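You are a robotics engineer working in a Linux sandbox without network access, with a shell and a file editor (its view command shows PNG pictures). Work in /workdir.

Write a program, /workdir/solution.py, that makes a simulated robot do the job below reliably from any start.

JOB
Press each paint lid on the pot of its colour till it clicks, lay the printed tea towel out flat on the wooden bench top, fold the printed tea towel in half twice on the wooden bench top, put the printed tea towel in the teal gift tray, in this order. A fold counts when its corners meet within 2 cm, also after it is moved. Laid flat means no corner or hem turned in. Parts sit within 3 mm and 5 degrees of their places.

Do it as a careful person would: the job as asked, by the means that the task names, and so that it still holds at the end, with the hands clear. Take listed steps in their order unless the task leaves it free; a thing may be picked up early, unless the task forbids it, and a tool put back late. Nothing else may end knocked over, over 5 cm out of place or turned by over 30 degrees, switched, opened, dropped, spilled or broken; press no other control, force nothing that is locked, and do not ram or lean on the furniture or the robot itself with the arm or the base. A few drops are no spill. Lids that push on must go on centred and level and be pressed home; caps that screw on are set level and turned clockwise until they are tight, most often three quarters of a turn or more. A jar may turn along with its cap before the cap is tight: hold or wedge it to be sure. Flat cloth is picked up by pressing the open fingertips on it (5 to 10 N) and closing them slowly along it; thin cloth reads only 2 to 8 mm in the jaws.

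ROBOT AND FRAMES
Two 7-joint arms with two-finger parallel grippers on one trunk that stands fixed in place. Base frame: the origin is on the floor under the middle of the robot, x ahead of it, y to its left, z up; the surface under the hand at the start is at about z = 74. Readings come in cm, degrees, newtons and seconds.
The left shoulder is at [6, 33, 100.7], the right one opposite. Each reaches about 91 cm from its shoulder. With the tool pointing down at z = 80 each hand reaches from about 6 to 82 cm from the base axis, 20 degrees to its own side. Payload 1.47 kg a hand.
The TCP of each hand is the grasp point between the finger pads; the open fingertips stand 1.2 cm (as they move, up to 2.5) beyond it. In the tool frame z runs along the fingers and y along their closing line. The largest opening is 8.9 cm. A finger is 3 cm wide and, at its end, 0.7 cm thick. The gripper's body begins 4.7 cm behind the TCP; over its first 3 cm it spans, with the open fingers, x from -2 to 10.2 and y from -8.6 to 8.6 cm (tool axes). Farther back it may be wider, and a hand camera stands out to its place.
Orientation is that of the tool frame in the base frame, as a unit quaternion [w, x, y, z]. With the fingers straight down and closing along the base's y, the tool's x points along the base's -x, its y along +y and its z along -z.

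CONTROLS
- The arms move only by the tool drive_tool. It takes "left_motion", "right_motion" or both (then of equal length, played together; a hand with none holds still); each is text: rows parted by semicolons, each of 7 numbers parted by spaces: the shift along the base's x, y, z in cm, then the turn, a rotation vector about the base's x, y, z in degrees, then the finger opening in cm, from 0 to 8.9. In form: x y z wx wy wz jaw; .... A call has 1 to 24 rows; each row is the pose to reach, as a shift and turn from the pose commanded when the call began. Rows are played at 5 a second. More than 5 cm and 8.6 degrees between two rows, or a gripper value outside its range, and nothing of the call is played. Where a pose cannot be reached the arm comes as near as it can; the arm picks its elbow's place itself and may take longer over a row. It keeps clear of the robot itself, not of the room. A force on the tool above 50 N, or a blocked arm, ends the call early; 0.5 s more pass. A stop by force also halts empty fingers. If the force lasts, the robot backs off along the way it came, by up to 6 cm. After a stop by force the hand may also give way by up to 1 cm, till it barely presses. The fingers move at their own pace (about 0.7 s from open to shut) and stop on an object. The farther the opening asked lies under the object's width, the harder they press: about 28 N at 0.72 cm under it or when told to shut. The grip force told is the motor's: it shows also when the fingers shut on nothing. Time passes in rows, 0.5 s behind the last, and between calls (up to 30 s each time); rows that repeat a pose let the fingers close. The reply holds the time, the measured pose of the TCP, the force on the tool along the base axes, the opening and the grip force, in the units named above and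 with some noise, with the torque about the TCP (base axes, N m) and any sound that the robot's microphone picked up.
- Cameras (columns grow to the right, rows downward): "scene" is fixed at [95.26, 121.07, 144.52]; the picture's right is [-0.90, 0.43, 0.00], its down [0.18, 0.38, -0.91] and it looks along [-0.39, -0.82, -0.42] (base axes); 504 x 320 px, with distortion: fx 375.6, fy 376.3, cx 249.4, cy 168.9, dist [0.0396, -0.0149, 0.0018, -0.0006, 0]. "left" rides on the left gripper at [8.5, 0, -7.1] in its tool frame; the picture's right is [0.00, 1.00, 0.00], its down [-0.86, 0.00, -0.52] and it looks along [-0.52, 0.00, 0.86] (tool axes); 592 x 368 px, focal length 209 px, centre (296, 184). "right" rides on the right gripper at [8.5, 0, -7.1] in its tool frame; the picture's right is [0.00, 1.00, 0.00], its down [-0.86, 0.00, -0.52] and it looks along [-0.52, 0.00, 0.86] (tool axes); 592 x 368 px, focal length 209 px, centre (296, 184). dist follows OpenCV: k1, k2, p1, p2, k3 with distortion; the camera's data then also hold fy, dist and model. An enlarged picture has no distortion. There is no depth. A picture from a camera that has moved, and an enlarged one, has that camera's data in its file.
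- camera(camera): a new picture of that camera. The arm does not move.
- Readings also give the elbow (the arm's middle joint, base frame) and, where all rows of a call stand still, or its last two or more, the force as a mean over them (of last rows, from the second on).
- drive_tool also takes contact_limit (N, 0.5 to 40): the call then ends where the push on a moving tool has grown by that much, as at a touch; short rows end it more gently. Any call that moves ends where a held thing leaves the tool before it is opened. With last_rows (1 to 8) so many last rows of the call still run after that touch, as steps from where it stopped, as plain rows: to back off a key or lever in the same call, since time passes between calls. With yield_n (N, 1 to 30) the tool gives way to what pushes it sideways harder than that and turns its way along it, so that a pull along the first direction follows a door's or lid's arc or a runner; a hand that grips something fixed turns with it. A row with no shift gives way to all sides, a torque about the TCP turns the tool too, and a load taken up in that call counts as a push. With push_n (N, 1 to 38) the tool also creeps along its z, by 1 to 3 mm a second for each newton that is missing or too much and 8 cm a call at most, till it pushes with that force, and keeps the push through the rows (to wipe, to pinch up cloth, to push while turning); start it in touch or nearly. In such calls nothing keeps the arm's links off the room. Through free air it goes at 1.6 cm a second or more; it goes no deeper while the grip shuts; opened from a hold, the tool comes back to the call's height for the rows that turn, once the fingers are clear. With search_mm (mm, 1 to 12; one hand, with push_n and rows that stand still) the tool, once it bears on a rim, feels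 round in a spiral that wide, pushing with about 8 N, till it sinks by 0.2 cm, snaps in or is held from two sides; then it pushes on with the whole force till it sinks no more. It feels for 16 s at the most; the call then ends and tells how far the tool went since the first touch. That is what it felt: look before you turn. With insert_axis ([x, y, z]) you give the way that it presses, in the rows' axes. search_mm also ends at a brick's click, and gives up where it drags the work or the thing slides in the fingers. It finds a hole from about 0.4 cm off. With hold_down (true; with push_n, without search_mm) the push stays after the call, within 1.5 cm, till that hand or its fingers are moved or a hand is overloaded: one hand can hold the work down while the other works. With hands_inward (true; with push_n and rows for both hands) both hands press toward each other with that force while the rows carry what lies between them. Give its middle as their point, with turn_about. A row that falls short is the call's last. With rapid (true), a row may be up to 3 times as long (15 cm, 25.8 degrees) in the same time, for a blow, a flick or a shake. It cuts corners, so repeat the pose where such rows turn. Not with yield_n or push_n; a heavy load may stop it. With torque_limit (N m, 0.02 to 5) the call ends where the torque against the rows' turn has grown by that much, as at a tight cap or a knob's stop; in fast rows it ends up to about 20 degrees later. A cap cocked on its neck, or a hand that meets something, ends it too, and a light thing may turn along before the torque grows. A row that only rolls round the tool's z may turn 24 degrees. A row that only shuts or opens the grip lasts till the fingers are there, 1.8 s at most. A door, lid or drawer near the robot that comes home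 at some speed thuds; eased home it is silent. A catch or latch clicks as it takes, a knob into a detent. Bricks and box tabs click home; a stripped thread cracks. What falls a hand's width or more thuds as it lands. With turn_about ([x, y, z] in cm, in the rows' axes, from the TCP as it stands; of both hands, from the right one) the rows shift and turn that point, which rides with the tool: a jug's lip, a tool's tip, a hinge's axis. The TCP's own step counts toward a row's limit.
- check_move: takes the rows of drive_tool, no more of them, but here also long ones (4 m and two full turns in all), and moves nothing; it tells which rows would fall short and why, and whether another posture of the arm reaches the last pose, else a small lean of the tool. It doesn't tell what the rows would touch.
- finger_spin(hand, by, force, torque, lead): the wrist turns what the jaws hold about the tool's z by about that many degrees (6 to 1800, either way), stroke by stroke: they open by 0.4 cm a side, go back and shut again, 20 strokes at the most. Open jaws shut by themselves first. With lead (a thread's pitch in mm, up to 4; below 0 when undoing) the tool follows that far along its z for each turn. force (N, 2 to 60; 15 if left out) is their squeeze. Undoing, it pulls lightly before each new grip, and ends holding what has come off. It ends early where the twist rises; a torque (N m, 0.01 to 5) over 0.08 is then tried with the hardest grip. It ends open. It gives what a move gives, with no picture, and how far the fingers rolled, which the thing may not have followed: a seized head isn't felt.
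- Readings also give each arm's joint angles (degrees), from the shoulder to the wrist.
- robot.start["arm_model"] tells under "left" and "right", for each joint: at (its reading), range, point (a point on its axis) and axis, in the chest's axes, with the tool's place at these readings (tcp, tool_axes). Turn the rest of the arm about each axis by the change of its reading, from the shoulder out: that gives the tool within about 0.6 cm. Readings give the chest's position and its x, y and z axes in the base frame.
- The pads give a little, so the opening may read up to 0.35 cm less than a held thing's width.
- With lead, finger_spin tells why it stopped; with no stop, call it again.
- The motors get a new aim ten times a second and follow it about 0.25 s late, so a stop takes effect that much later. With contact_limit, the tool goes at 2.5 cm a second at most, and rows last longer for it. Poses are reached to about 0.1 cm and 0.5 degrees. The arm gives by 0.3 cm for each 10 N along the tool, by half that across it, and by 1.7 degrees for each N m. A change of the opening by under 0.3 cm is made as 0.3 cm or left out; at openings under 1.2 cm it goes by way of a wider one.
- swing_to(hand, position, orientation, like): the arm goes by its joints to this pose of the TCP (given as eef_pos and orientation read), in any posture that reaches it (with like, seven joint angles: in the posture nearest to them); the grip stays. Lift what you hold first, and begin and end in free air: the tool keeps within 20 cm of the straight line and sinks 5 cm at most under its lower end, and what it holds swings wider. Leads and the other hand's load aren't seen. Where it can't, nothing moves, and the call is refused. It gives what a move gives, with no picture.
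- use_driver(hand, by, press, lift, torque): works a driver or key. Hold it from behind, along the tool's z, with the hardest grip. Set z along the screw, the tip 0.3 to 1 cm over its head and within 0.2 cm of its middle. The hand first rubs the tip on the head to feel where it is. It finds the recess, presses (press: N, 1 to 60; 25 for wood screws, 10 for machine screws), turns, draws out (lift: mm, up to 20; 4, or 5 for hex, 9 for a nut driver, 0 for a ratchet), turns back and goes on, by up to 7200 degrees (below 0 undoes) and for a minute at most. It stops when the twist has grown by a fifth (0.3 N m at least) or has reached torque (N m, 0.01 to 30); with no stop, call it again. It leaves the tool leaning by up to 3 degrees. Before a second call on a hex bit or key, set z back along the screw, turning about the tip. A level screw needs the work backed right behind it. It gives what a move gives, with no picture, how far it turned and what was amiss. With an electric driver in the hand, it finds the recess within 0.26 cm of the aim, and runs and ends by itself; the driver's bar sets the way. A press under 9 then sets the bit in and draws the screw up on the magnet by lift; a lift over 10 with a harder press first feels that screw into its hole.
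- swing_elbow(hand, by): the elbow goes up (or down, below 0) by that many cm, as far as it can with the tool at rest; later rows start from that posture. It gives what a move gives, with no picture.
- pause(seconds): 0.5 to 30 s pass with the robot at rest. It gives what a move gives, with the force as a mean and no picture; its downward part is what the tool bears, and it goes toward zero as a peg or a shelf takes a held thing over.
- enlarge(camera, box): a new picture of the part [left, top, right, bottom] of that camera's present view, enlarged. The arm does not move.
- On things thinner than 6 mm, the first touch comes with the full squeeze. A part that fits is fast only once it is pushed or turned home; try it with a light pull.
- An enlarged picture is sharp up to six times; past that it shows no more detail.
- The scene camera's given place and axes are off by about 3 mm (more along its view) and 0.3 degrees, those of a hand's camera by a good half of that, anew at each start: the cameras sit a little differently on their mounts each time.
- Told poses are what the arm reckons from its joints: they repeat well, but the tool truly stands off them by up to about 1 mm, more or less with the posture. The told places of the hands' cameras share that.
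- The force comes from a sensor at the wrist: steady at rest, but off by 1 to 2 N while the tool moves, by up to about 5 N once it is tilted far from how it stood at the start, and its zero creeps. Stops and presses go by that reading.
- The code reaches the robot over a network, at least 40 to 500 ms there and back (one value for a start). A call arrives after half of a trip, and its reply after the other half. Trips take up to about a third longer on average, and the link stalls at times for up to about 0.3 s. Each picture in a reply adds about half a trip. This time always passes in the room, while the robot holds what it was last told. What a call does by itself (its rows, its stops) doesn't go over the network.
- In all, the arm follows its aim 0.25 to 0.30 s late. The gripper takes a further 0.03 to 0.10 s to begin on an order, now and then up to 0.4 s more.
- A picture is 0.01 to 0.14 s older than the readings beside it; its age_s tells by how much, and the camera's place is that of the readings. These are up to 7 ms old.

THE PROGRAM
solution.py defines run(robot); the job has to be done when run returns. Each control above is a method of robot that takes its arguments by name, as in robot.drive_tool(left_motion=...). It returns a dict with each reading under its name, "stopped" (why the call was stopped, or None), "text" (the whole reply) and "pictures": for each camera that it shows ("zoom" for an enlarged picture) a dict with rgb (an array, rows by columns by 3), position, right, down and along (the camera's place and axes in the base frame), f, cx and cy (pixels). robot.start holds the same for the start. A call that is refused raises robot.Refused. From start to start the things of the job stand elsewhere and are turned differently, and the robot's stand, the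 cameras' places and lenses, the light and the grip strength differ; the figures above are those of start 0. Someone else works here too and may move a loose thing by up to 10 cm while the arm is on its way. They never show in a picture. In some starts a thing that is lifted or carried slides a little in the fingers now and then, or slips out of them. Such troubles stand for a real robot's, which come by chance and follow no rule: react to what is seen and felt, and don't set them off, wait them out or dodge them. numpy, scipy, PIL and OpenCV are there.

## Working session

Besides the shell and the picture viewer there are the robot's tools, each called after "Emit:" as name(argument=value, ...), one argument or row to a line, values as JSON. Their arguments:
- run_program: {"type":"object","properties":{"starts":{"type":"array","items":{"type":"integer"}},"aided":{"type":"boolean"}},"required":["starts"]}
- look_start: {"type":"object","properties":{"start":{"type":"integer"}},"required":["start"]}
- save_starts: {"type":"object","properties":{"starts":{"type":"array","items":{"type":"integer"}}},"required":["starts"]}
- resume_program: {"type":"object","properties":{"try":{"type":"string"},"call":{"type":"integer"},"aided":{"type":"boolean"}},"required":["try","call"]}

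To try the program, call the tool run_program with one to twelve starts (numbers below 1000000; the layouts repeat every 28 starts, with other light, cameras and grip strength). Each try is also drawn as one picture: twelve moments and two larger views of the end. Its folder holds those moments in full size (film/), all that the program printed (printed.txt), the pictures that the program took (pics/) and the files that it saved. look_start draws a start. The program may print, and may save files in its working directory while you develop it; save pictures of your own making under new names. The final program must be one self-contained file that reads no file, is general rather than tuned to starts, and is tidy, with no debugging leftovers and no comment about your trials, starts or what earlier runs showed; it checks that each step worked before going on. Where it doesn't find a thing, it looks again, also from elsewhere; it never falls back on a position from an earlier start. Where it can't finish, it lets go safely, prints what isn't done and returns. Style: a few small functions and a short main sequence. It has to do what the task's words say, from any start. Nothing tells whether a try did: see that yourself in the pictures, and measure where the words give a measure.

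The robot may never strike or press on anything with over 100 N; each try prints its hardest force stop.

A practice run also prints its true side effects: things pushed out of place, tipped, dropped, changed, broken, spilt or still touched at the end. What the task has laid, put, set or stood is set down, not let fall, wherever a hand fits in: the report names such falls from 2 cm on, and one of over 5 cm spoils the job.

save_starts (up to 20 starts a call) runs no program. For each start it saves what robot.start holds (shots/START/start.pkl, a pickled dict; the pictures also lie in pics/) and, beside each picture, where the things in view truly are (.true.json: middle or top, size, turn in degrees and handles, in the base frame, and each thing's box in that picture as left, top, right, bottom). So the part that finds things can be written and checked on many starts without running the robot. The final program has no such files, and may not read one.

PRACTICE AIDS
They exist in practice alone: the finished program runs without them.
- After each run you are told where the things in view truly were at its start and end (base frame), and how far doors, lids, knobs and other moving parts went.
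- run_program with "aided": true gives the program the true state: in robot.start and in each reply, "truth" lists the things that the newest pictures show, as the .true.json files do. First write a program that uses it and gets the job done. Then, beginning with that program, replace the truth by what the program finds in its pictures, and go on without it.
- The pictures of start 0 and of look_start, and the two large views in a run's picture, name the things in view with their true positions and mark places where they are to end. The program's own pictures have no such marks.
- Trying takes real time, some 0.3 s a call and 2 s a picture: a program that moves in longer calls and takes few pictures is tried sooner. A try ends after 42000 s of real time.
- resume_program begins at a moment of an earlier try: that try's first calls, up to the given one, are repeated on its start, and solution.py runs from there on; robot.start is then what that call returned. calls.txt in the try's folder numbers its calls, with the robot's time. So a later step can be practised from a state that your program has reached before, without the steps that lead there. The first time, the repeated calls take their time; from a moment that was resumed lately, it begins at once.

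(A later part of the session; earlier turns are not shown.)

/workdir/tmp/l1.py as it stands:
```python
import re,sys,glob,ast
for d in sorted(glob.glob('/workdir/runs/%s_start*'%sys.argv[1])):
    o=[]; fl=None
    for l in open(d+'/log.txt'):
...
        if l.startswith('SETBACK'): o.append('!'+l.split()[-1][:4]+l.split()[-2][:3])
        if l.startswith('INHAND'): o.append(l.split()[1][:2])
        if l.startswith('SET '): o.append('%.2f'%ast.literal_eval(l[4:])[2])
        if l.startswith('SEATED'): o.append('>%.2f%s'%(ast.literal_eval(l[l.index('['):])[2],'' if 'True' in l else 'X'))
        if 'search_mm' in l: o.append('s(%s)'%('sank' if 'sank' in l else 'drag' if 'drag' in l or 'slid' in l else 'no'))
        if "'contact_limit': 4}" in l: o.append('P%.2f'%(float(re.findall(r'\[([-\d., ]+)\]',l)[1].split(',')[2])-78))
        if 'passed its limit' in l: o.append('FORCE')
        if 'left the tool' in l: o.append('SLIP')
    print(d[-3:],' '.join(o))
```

```bash
cd /workdir; sed -i "s/if l.startswith('FORCED'): o.append('FLIP')/if l.startswith('FORCED'): o.append(l.split()[1])\n        if l.startswith('FISHED'): o.append('F'+l.split()[1])\n        if l.startswith('LIDS'): o.append(l.strip())\n        if 'Error' in l: o.append(l.strip()[:40])/" tmp/l1.py; python tmp/l1.py 055 | sed -E 's/(F0\.0[0-9]? ?)+/F0 /g'
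```

```text
600 re FLIP re 0.80 s(no) >0.77X P1.34 re 0.51 s(sank) >0.07 P0.71 ye 0.04 >0.04 P0.71 gr 0.46 s(no) >0.02 P0.72 or 0.03 >0.03 P0.72 bl 0.41 s(no) >-0.03 P0.71 FORCE bl 0.52 s(no) >0.08 P0.70 LIDS set() 544.95
601 re 0.46 s(sank) >-0.19 P0.59 !seenbe !seenbe !seenbe !seenbe !seenbe !seenbe !seenbe !seenbe !seenbe !wasit !seenbe ye DROP !dropfor !lidthe F0 !lidthe !lidthe F0 !wasit !lidthe F0 !lidthe !lidthe F0 !lidthe !lidthe F0 !lidthe !lidthe F0 gr 0.42 s(no) >-0.23 P0.69 bl 0.52 s(sank) >-0.18 P0.69 or 0.05 >0.05 P0.69 bl 0.06 >0.06 P0.68 LIDS {'red', 'yellow'} 1156.71
602 re -0.01 >-0.01 P0.65 ye !fingthe ye !fingthe ye 0.15 >0.15 P0.66 gr DROP !dropfor !lidthe F0 !lidthe !lidthe F0 !lidthe !lidthe F0 !wasit !lidthe F0 !lidthe !lidthe F0 !lidthe !lidthe F0 or -0.00 >-0.00 P0.63 bl 0.01 >0.01 P0.66 bl 0.07 >0.07 P0.63 LIDS {'green'} 659.21
603 re 0.04 >0.04 P0.69 ye 0.08 >0.08 P0.69 gr 0.02 >0.02 P0.69 or FLIP !lidthe F0 or 0.79 s(no) >0.77X P1.36 !wasit F0 or 0.04 >0.04 P0.70 bl 0.03 >0.03 P0.71 bl 0.11 >0.11 P0.69 LIDS set() 438.53
604 re -0.00 >-0.00 P0.70 ye 0.45 s(sank) >-0.02 P0.71 gr 0.43 s(no) >-0.07 P0.70 or 0.42 s(sank) >-0.08 P0.72 bl DROP !dropfor bl !fingthe bl 0.06 >0.06 P0.69 bl !fingthe bl 0.06 >0.06 P0.67 LIDS set() 348.43
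605 re DROP !dropfor !lidthe F0 !lidthe !lidthe F0 !lidthe !wasit F0 !lidthe !lidthe F0 !lidthe !lidthe F0 !lidthe !wasit F0 ye 0.04 >0.04 P0.70 gr 0.05 >0.05 P0.69 or 0.15 >0.15 P0.68 bl 0.57 s(no) >0.00 P0.67 bl 0.34 >0.34 P1.47 !lidthe F0 bl 0.77 s(no) >0.78X bl 0.08 >0.08 P0.68 LIDS {'red'} 834.14
606 re 0.06 >0.06 P0.77 ye FLIP ye 0.83 s(no) >0.80X P1.39 ye 0.08 >0.08 P0.79 gr !fingthe gr 0.07 >0.07 P0.79 !lidthe or 0.58 s(no) >0.21 P0.80 bl 0.64 s(no) >0.13 P0.75 bl 0.89 s(no) >0.27 P0.80 LIDS set() 566.33
607 re 0.41 s(no) >-0.07 P0.71 ye 0.04 >0.04 P0.68 gr DROP !dropfor !lidthe F0 !lidthe !lidthe F0 SLIP F0 !lidthe !lidthe F0 SLIP F0 !lidthe !lidthe F0 !lidthe !lidthe F0 !lidthe !lidthe F0 !lidthe or 0.24 >0.24 P0.68 bl 0.00 >0.00 P0.67 bl 0.02 >0.02 P0.68 LIDS {'green'} 589.86
608 re -0.04 >-0.04 P0.75 ye 0.05 >0.05 P0.73 gr !fingthe gr 0.32 >0.32 P0.74 or !fingthe or DROP !dropfor SLIP F0 SLIP F0 !lidthe !wasit SLIP F0 SLIP F0 !wasit !lidthe SLIP F0 SLIP F0 !lidthe !wasit F0 !lidthe !lidthe F0 SLIP F0 !lidthe !wasit F0 bl 0.39 s(no) >-0.09 P0.74 bl 0.72 s(sank) >-0.04 P0.72 LIDS {'orange'} 678.79
610 re DROP !dropfor !lidthe F0 !lidthe !lidthe F0 !lidthe !wasit F0 !lidthe !lidthe F0 !lidthe !lidthe F0 !lidthe !wasit F0 ye !fingthe ye 0.51 s(no) >-0.01 P0.71 gr 0.40 s(sank) >-0.02 P0.72 or 0.46 s(no) >-0.07 P0.72 bl 0.42 s(no) >-0.10 P0.73 bl 0.57 s(sank) >-0.02 P0.72 LIDS {'red'} 703.47
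611 re 0.10 >0.10 P0.75 !lidthe ye DROP !dropfor F0 !lidthe !lidthe F0 !lidthe !lidthe F0 !lidthe !lidthe F0 !lidthe !lidthe F0 !lidthe !lidthe F0 gr 0.53 s(no) >0.02 P0.75 SLIP !outsli or !fingthe SLIP !wasit or 0.85 s(no) >0.85X or 0.53 s(no) >0.03 P0.76 bl -0.03 >-0.03 P0.77 bl 0.08 >0.08 P0.76 LIDS {'yellow'} 802.74
613 ye 0.07 >0.07 P0.73 re 0.12 >0.12 P0.72 gr 0.05 >0.05 P0.72 or DROP !dropfor !wasit F0 SLIP F0 F1.2 or 0.21 >0.21 P1.38 SLIP !wasit F0 or !fingthe or !fingthe or !fingthe or 0.84 s(no) >0.85X !lidthe or 0.32 >0.32 P1.39 SLIP !lidthe or 0.30 >0.30 P1.39 SLIP bl 0.53 s(no) >-0.01 P0.72 !lidthe !wasit F0 bl 0.88 s(no) >0.86X bl 0.97 s(no) >0.95X !lidthe !lidthe F0 !lidthe !lidthe F0 bl !fingthe bl !fingthe !lidthe !lidthe F0 LIDS {'black', 'orange'} 1170.33
```

```bash
cd /workdir; ls; wc -l src/*.py; cat tools/mk.sh
```

```text
pics
runs
shots
solution.py
src
src_012
src_013
src_019
src_021
src_022
src_025
src_027
src_028
src_029
src_030
src_034
src_037
src_038
src_039
src_040
src_041
src_042
src_045
src_047
src_053
start0
tmp
tools
   216 src/base.py
   691 src/cloth.py
   130 src/clothsee.py
    73 src/dev.py
    44 src/devcloth.py
    98 src/dry.py
    17 src/e1.py
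    57 src/e10.py
   115 src/e11.py
   114 src/e12.py
   119 src/e13.py
   152 src/e14.py
   121 src/e15.py
    10 src/e16.py
    19 src/e17.py
    35 src/e18.py
     9 src/e19.py
    18 src/e2.py
   114 src/e20.py
    12 src/e21.py
    48 src/e22.py
    66 src/e23.py
    77 src/e24.py
    65 src/e25.py
    62 src/e26.py
    95 src/e27.py
   129 src/e28.py
     9 src/e29.py
   132 src/e3.py
    22 src/e30.py
    23 src/e31.py
    45 src/e32.py
   167 src/e4.py
   107 src/e5.py
    22 src/e6.py
    26 src/e7.py
   289 src/e8.py
    96 src/e9.py
    66 src/geom.py
   213 src/lids.py
    92 src/lidsee.py
  4015 total
#!/bin/sh
cd /workdir/src && cat base.py geom.py dev.py lidsee.py lids.py clothsee.py devcloth.py cloth.py $1.py > ../solution.py
```

```bash
cd /workdir; cat src/base.py src/lids.py
```

```text
import collections
import contextlib
import itertools
import time

import cv2
import numpy as np
from scipy import ndimage as ndi
from scipy.spatial.transform import Rotation as Rot

HANDS = ("left", "right")
OTHER = {"left": "right", "right": "left"}
SIDE = {"left": 1.0, "right": -1.0}
SHOULDER = {"left": np.array([6.0, 33.0, 100.7]), "right": np.array([6.0, -33.0, 100.7])}
OPEN = 8.9
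TOP = 74.0
TIP = 2.45
STRAIGHT = 23.0
PATIENCE_S = 38000
DOWN = Rot.from_matrix(np.diag([-1.0, 1.0, -1.0]))


def vec(*a):
    return np.array(a, float)


def norm(v):
    return np.linalg.norm(v, axis=-1)


def unit(v):
    return v / max(norm(v), 1e-9)


def heading(v):
    return np.degrees(np.arctan2(v[1], v[0]))


def toward(angle):
    return vec(np.cos(np.radians(angle)), np.sin(np.radians(angle)))


def right_of(v):
    return vec(v[1], -v[0])


def nearest_turn(angle, near, period=360):
    return near + (angle - near + period / 2) % period - period / 2


def tip_length(jaw):
    """How far the fingertips stand beyond the TCP at this opening."""
    return np.sqrt(5.5 ** 2 - (jaw / 2 - 0.9) ** 2) - 3.0


def pose(xy, z, yaw=180.0, lean=(0.0, 0.0)):
    """Fingertip place, turn about the tool and the lean of the fingers (degrees toward base x and y)."""
    return vec(xy[0], xy[1], z, yaw, lean[0], lean[1])


def rotation(p):
    return Rot.from_rotvec([p[5], -p[4], 0], degrees=True) * Rot.from_euler("z", p[3], degrees=True) * DOWN


def pointing(p):
    tilt = np.radians(norm(p[4:]))
    return vec(*(unit(p[4:]) * np.sin(tilt)), -np.cos(tilt))


def advance(p, distance):
    return p + vec(*(distance * pointing(p)), 0, 0, 0)


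def tcp(p):
    return advance(p, -TIP)[:3]


def stretch(hand, p):
    """Distance from shoulder to wrist; the straight arm spans 64.9 cm."""
    z = pointing(p)
    v = p[:3] - (24.7 + TIP) * z - SHOULDER[hand]
    return np.hypot(v @ z, norm(v - (v @ z) * z) - 7.6)


def reachable(hand, p, limit=62.5):
    """The pose, leaning toward or away from the shoulder as far as it takes to reach it."""
    p = p.copy()
    out = p[:2] - SHOULDER[hand][:2]
    p[4:] -= unit(out) * max(0, 19 - norm(out) - 0.5 * (p[2] - TOP)) / 0.3
    for _ in range(40):
        if stretch(hand, p) > limit:
            p[4:] += 2 * unit(out)
    return p


def motion(a, b):
    """Shift of the TCP and rotation vector that lead from one pose to another."""
    return vec(*(tcp(b) - tcp(a)), *(rotation(b) * rotation(a).inv()).as_rotvec(degrees=True))


def subdivided(paths, step, turn):
    """The hands' paths in equally many short steps."""
    dense = {h: path[:1] for h, path in paths.items()}
    for legs in zip(*(zip(path, path[1:]) for path in paths.values())):
        n = int(max(max(norm(b[:3] - a[:3]) / step, norm(tcp(b) - tcp(a)) / 4.7, norm(b[3:] - a[3:]) / turn) for a, b in legs)) + 1
        while max(norm(motion(p, p + (b - a) / n)[3:]) for a, b in legs for p in (a, b - (b - a) / n)) > turn + 0.4:
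            n += 1
        for h, (a, b) in zip(paths, legs):
            dense[h] += list(np.linspace(a, b, n + 1)[1:])
    return dense


class Setback(Exception):
    """A step did not work; the scene has to be looked at again."""


class Bot:
    def __init__(self, robot):
        self.robot = robot
        self.state = robot.start
        self.deadline = time.monotonic() + PATIENCE_S
        self.gains = {h: white_balance(robot.start["pictures"][h]) for h in HANDS}
        self.jaw = {h: min(OPEN, robot.start[h + "_width"]) if robot.start[h + "_finger_force"] < 3 else 0.0 for h in HANDS}

    def time_left(self):
        return self.deadline - time.monotonic()

    def pose(self, h):
        w, x, y, z = self.state[h + "_orientation"]
        turn = Rot.from_quat([x, y, z, w])
        z = turn.apply([0, 0, 1])
        lean = unit(z[:2]) * np.degrees(np.arccos(np.clip(-z[2], -1, 1)))
        ahead = (Rot.from_rotvec([lean[1], -lean[0], 0], degrees=True).inv() * turn).apply([-1, 0, 0])
        tip = vec(*self.state[h + "_eef_pos"]) + TIP * z
        wound = 180 + SIDE[h] * self.state[h + "_joint angles"][6] + heading(tip - SHOULDER[h])
        return pose(tip, tip[2], nearest_turn(heading(ahead), wound), lean)

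    def force(self, h):
        return vec(*self.state[h + "_wrist_force"])

    def wrench(self, h):
        return vec(*self.force(h), *self.state[h + "_ft_torque"])

    def width(self, h):
        return self.state[h + "_width"]

    def heard(self, *sounds):
        return any(s in line for line in self.state["text"].splitlines() if line.startswith("heard") for s in sounds)

    def play(self, rows, **options):
        text = {h + "_motion": "; ".join(" ".join("%.3f" % v for v in r) for r in rs) for h, rs in rows.items()}
        self.state = self.robot.drive_tool(**text, **options)
        self.jaw.update({h: rs[-1][6] for h, rs in rows.items()})
        return self.state

    def follow(self, paths, jaw=None, step=4.5, turn=8.0, **options):
        """Moves the hands together through their lists of poses, and goes on where an elbow was only late in making way."""
        ahead = subdivided({h: [self.pose(h), *path] for h, path in paths.items()}, step, turn)
        jaws = self.jaw | (jaw if isinstance(jaw, dict) else {} if jaw is None else dict.fromkeys(paths, jaw))
        delays = 0
        while len(next(iter(ahead.values()))) > 1:
            if self.play({h: [[*motion(ps[0], p), jaws[h]] for p in ps[1:25]] for h, ps in ahead.items()}, **options)["stopped"]:
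                break
            if not self.misses({h: ps[:25][-1] for h, ps in ahead.items()}):
                ahead = {h: ps[24:] for h, ps in ahead.items()}
            elif "would meet" in self.state["text"] and delays < 3:
                for h in ahead if "robot's body" in self.state["text"] else ():
                    self.lift_elbow(h)
                done = np.argmin(sum(norm(np.array(ps[:-1][:24])[:, :3] - self.pose(h)[:3]) for h, ps in ahead.items()))
                ahead = subdivided({h: [self.pose(h), *ps[done + 1:]] for h, ps in ahead.items()}, step, turn)
                delays += 1
            else:
                break
        return self.state

    def misses(self, poses):
        return any(norm(self.pose(h)[:3] - p[:3]) > 2.5 for h, p in poses.items())

    def go(self, h, *poses, **kw):
        return self.follow({h: poses}, **kw)

    def settle(self, h, goal):
        for _ in range(4):
            if norm(self.pose(h)[:2] - goal[:2]) > 0.04:
                self.go(h, goal)

    def shift(self, h, by, **kw):
        return self.go(h, self.pose(h) + vec(*by, 0, 0, 0), **kw)

    def fingers(self, hands, *jaws, **options):
        return self.play({h: [[0, 0, 0, 0, 0, 0, j] for j in jaws] for h in hands}, **options)

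    def relax(self, h):
        """Brings the elbow up; in free air also back, if it has bent through the straight posture or wound round the shoulder."""
        joints = vec(*self.state[h + "_joint angles"])
        like = joints + max(0, STRAIGHT - joints[3]) * vec(0, -1.1, 0, 2, 0, -0.9, 0)
        turn = heading(self.pose(h)[:2] - SHOULDER[h][:2])
        wrist = SIDE[h] * (self.pose(h)[3] - 180 - turn)
        if abs(joints[2]) > 100 or abs(wrist - joints[6]) > 30:
            like[[0, 1, 2, 4, 6]] = -SIDE[h] * turn, like[1] * np.cos(np.radians(joints[2])), 0, 0, wrist
        with contextlib.suppress(self.robot.Refused):
            if any(like != joints) and self.pose(h)[2] > TOP + 7:
                log("RELAX", h, joints)
                self.state = self.robot.swing_to(hand=h, position=self.state[h + "_eef_pos"], orientation=self.state[h + "_orientation"], like=like.tolist())
        self.lift_elbow(h)

    def lift_elbow(self, h):
        with contextlib.suppress(self.robot.Refused):
            self.state = self.robot.swing_elbow(hand=h, by=15)

    def look(self, cam, box=None):
        if box is None:
            pic = self.robot.camera(camera=cam)["pictures"][cam]
        else:
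            pic = self.robot.enlarge(camera=cam, box=list(box))["pictures"]["zoom"]
        return pic | {"rgb": np.uint8(np.minimum(pic["rgb"] * self.gains.get(cam, 1.0), 255))}


LID_HAND = "right"
PAINT_VIEWS = [pose((38, -46), 114, 340), pose((60, -46), 110, 180), pose((45, -68), 108, 250), pose((45, -25), 108, 250), pose((50, -55), 100, 100),
               pose((45, -5), 108, 250)]
CLOSE_UP = (176, 115, 416, 264)


class PaintSet:
    """Where the pots and the loose lids were last seen."""

    def __init__(self, bot):
        self.bot, self.pots, self.lids = bot, {}, {}
        self.views = itertools.cycle(PAINT_VIEWS)

    def survey(self, colours):
        for view in itertools.islice(self.views, len(PAINT_VIEWS)):
            self.bot.shift(LID_HAND, (0, 0, max(0, 88 - self.bot.pose(LID_HAND)[2])))
            self.bot.go(LID_HAND, reachable(LID_HAND, view))
            pic = self.bot.look(LID_HAND)
            open_pots = spot_pots(pic)
            self.pots.update(open_pots)
            for colour, lid in spot_lids(pic).items():
                raised = locate(pic, project(pic, lid), POT_TOP)
                if all(norm(raised[:2] - pot) > 2.5 for pot in self.pots.values()):
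                    self.lids[colour] = lid
                elif colour not in open_pots:
                    self.lids.setdefault(colour, raised)
            if all(c in self.pots and c in self.lids for c in colours):
                return True
        return False

    def yaw(self):
        """The hand's turn that closes the fingers along the rows of pots."""
        xy = np.array(list(self.pots.values()))
        gaps = [heading(a - b) for a, b in itertools.combinations(xy, 2) if norm(a - b) < 6.3]
        return np.median([nearest_turn(g, 180, 90) for g in gaps or [0]])


def upright(xy, z, yaw, hand=LID_HAND):
    return reachable(hand, pose(xy, z, yaw), 64.7)


def holds_lid(bot):
    return 3.7 < bot.width(LID_HAND) < 4.35


def finger_room(pic, lid):
    """The turn at which the fingers come down on the plainest ground."""
    plan = Plan(pic, lid[2] - LID_HEIGHT / 2, lid[:2] - 5, lid[:2] + 5, 0.2)
    offset, colour = plan.xy - lid[:2], lab(plan.rgb)
    ground = np.median(colour[abs(norm(offset) - 3.3) < 0.4], 0)

    def clutter(yaw):
        under = (abs(offset @ toward(yaw)) < 1.8) & (abs(abs(offset @ toward(yaw + 90)) - 3.5) < 0.65)
        return max(np.percentile(norm(colour[under] - ground), 95), 9) + abs(yaw - 180) / 30
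    return min(range(90, 271, 10), key=clutter)


def fetch_lid(bot, colour, near, yaw):
    bot.go(LID_HAND, upright(near, near[2] + 7.5, yaw), jaw=5.4)
    pic = bot.look(LID_HAND, CLOSE_UP)
    lid, quality = fit_lid(pic, colour, vec(*near, 0, 0), (0.7, 0.7, 0.5, 13, 13))
    log("LIDFIT", colour, lid, quality, TRUTH.get(colour + " paint lid"))
    if quality < 0.42:
        raise Setback("the lid is not where it was")
    yaw = finger_room(pic, lid) if norm(lid[3:]) < 9 else nearest_turn(heading(lid[3:]), 180, 180)
    bot.go(LID_HAND, upright(lid, lid[2] + 5, yaw))
    bot.go(LID_HAND, upright(lid, lid[2] - 0.9, yaw), step=0.45, contact_limit=3.5)
    depth = lid[2] - bot.pose(LID_HAND)[2]
    if depth > -0.1:
        bot.shift(LID_HAND, (0, 0, np.clip(depth - 0.35, 0.05, 0.5)))
        bot.fingers([LID_HAND], 0)
    if not holds_lid(bot):
        bot.fingers([LID_HAND], 5.4)
        raise Setback("the fingers did not get the lid")
    bot.go(LID_HAND, upright(lid, max(POT_TOP, lid[2]) + 2.5, yaw), step=3)


def seating_pose(bot, colour, paints):
    """Sees lid and pot in one picture; returns the pose that has the lid on the pot's neck."""
    for last in (False, True):
        bot.go(LID_HAND, upright(paints.pots[colour], POT_TOP + 7, paints.yaw()))
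        if not holds_lid(bot):
            raise Setback("the lid slipped out")
        pic, hand = bot.look(LID_HAND, CLOSE_UP), bot.pose(LID_HAND)
        rim, quality = fit_rim(pic, paints.pots[colour])
        paint = colour_at(Plan(pic, rim[2], rim[:2] - 1.2, rim[:2] + 1.2, 0.1), (12, 12))
        log("RIMFIT", colour, rim, quality, paint)
        if quality > 0.45 and paint in (colour, "black"):
            break
        if last or not paints.survey([colour]):
            raise Setback("the pot is not to be seen")
    paints.pots[colour] = rim[:2]
    lid, quality = fit_lid(pic, colour, vec(*advance(hand, -0.3)[:3], 0, 0), (0.3, 0.3, 0.3, 10, 10))
    log("INHAND", colour, lid - hand[[0, 1, 2, 4, 5]], quality, TRUTH.get(colour + " paint lid"))
    if quality < 0.35 or norm(lid[3:]) > 9:
        raise Setback("the lid sits askew in the fingers")
    goal = hand[:3] + rim[:3] - lid[:3]
    return upright(goal, goal[2] - 0.1, hand[3])


def set_lid(bot, goal):
    """Leaves the lid on the pot if it sinks over the neck, which it cannot do upside down. Returns whether it did."""
    above = goal + vec(0, 0, 1.0, 0, 0, 0)
    bot.go(LID_HAND, goal + vec(0, 0, 2.5, 0, 0, 0), goal + vec(0, 0, 1.3, 0, 0, 0), above, step=2.5)
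    bot.settle(LID_HAND, above)
    bot.go(LID_HAND, goal, step=0.1, contact_limit=3)
    log("SET", bot.pose(LID_HAND) - goal)
    if bot.pose(LID_HAND)[2] > goal[2] + 0.35:
        bot.fingers([LID_HAND], 0, 0, push_n=6, search_mm=2.5)
    seated = bot.pose(LID_HAND)[2] < goal[2] + 0.6 or not holds_lid(bot)
    log("SEATED", seated, bot.pose(LID_HAND) - goal)
    if seated:
        bot.fingers([LID_HAND], 4.7)
    bot.shift(LID_HAND, (0, 0, 2.5), step=1.3)
    return seated


def lies_low(bot, pot):
    """Sets the shut fingertips on the lid, so that they meet its wall if it lies upside down. Returns whether it lies low enough."""
    yaw = bot.pose(LID_HAND)[3]
    bot.fingers([LID_HAND], 0)
    bot.go(LID_HAND, upright(pot + 0.6 * toward(yaw), POT_TOP + 2.2, yaw))
    bot.shift(LID_HAND, (0, 0, -2), step=0.25, contact_limit=4)
    return bot.pose(LID_HAND)[2] < POT_TOP + 0.85


def press_lid(bot):
    """Presses harder step by step, and without side force, till the lid clicks."""
    zero = bot.force(LID_HAND)
    clicked = bot.heard("snap", "click")
    while not clicked and bot.force(LID_HAND)[2] < 40 and bot.pose(LID_HAND)[2] > POT_TOP:
        bot.shift(LID_HAND, (*(bot.force(LID_HAND) - zero)[:2] / 40, -0.3))
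        clicked = bot.heard("snap", "click")
    bot.shift(LID_HAND, (0, 0, 4), step=2)
    return clicked


def lay_aside(bot, bench, hand, lean=0):
    """Sets the held lid down on bare bench, where it lies level. Returns where."""
    spot = vec(bench.edge + 20, bench.lane + 3, TOP + LID_HEIGHT)
    above, down = (upright(spot, z, 180, hand) + vec(0, 0, 0, 0, 0, lean) for z in (POT_TOP + 5, TOP))
    bot.go(hand, above)
    bot.go(hand, down, step=0.45, contact_limit=5)
    bot.fingers([hand], 4.5, 5.4)
    bot.shift(hand, (0, 0, 8))
    return spot


def fish_for_lid(bot, bench, paints, yaw):
    """A lid that fell among the pots stands wedged between four of them; it is pulled out and set down aslant, so that it topples."""
    for a, b in itertools.combinations(paints.pots.values(), 2):
        if 6.6 < norm(a - b) < 8.6:
            bot.shift(LID_HAND, (0, 0, max(0, POT_TOP + 5 - bot.pose(LID_HAND)[2])))
            bot.go(LID_HAND, upright((a + b) / 2, POT_TOP + 5, yaw), jaw=6)
            bot.go(LID_HAND, upright((a + b) / 2, POT_TOP + 0.7, yaw), step=0.45, contact_limit=3.5)
            bot.fingers([LID_HAND], 0)
            bot.shift(LID_HAND, (0, 0, 5), step=2)
            log("FISHED", bot.width(LID_HAND))
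            if bot.width(LID_HAND) > 0.6:
                lay_aside(bot, bench, LID_HAND, 25)
                return


def turn_lid_over(bot, bench):
    """The left hand takes the lid face to face, and so sets it down the other way up. Returns where."""
    giver, taker = pose((48, 0), TOP + 20, 270, (0, 90)), pose((48, -0.7), TOP + 20, 180, (0, -90))
    bot.shift("right", (0, 0, 8))
    try:
        carry(bot, {"right": giver, "left": advance(taker, -10)}, jaw={"left": 5.4})
        carry(bot, {"left": taker}, step=2)
        bot.fingers(["left"], 0)
        bot.fingers(["right"], 5.4)
        bot.go("right", advance(giver, -12), pose((45, -50), TOP + 24))
        return lay_aside(bot, bench, "left")
    finally:
        visit(bot, bench.post)
        for h in HANDS:
            bot.relax(h)


def shut_pot(bot, bench, paints, colour, yaw):
    if not (colour in paints.pots and colour in paints.lids or paints.survey([colour])):
        raise Setback("lid or pot not found")
    fetch_lid(bot, colour, paints.lids[colour], yaw)
    if set_lid(bot, seating_pose(bot, colour, paints)):
        paints.lids[colour] = vec(*paints.pots[colour], POT_TOP)
        if lies_low(bot, paints.pots[colour]):
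            return press_lid(bot)
        bot.shift(LID_HAND, (0, 0, 4), step=2)
        fetch_lid(bot, colour, paints.lids[colour] + (0, 0, 0.6), paints.yaw())
    paints.lids[colour] = turn_lid_over(bot, bench)


def shut_pots(bot, bench):
    """Returns the colours whose pots are still open."""
    paints, unshut = PaintSet(bot), set(COLOURS)
    paints.survey(COLOURS)
    for colour in sorted(COLOURS, key=lambda c: paints.pots.get(c, [99])[0]):
        for turn, yaw in enumerate((180, 180, 260, 100, 220, 140) * 2):
            try:
                if shut_pot(bot, bench, paints, colour, yaw):
                    unshut.remove(colour)
                    break
            except Setback as trouble:
                log("SETBACK", colour, trouble)
                paints.lids.pop(colour, None)
                if holds_lid(bot):
                    paints.lids[colour] = lay_aside(bot, bench, LID_HAND)
                elif turn % 2:
                    fish_for_lid(bot, bench, paints, yaw)
    return unshut
```

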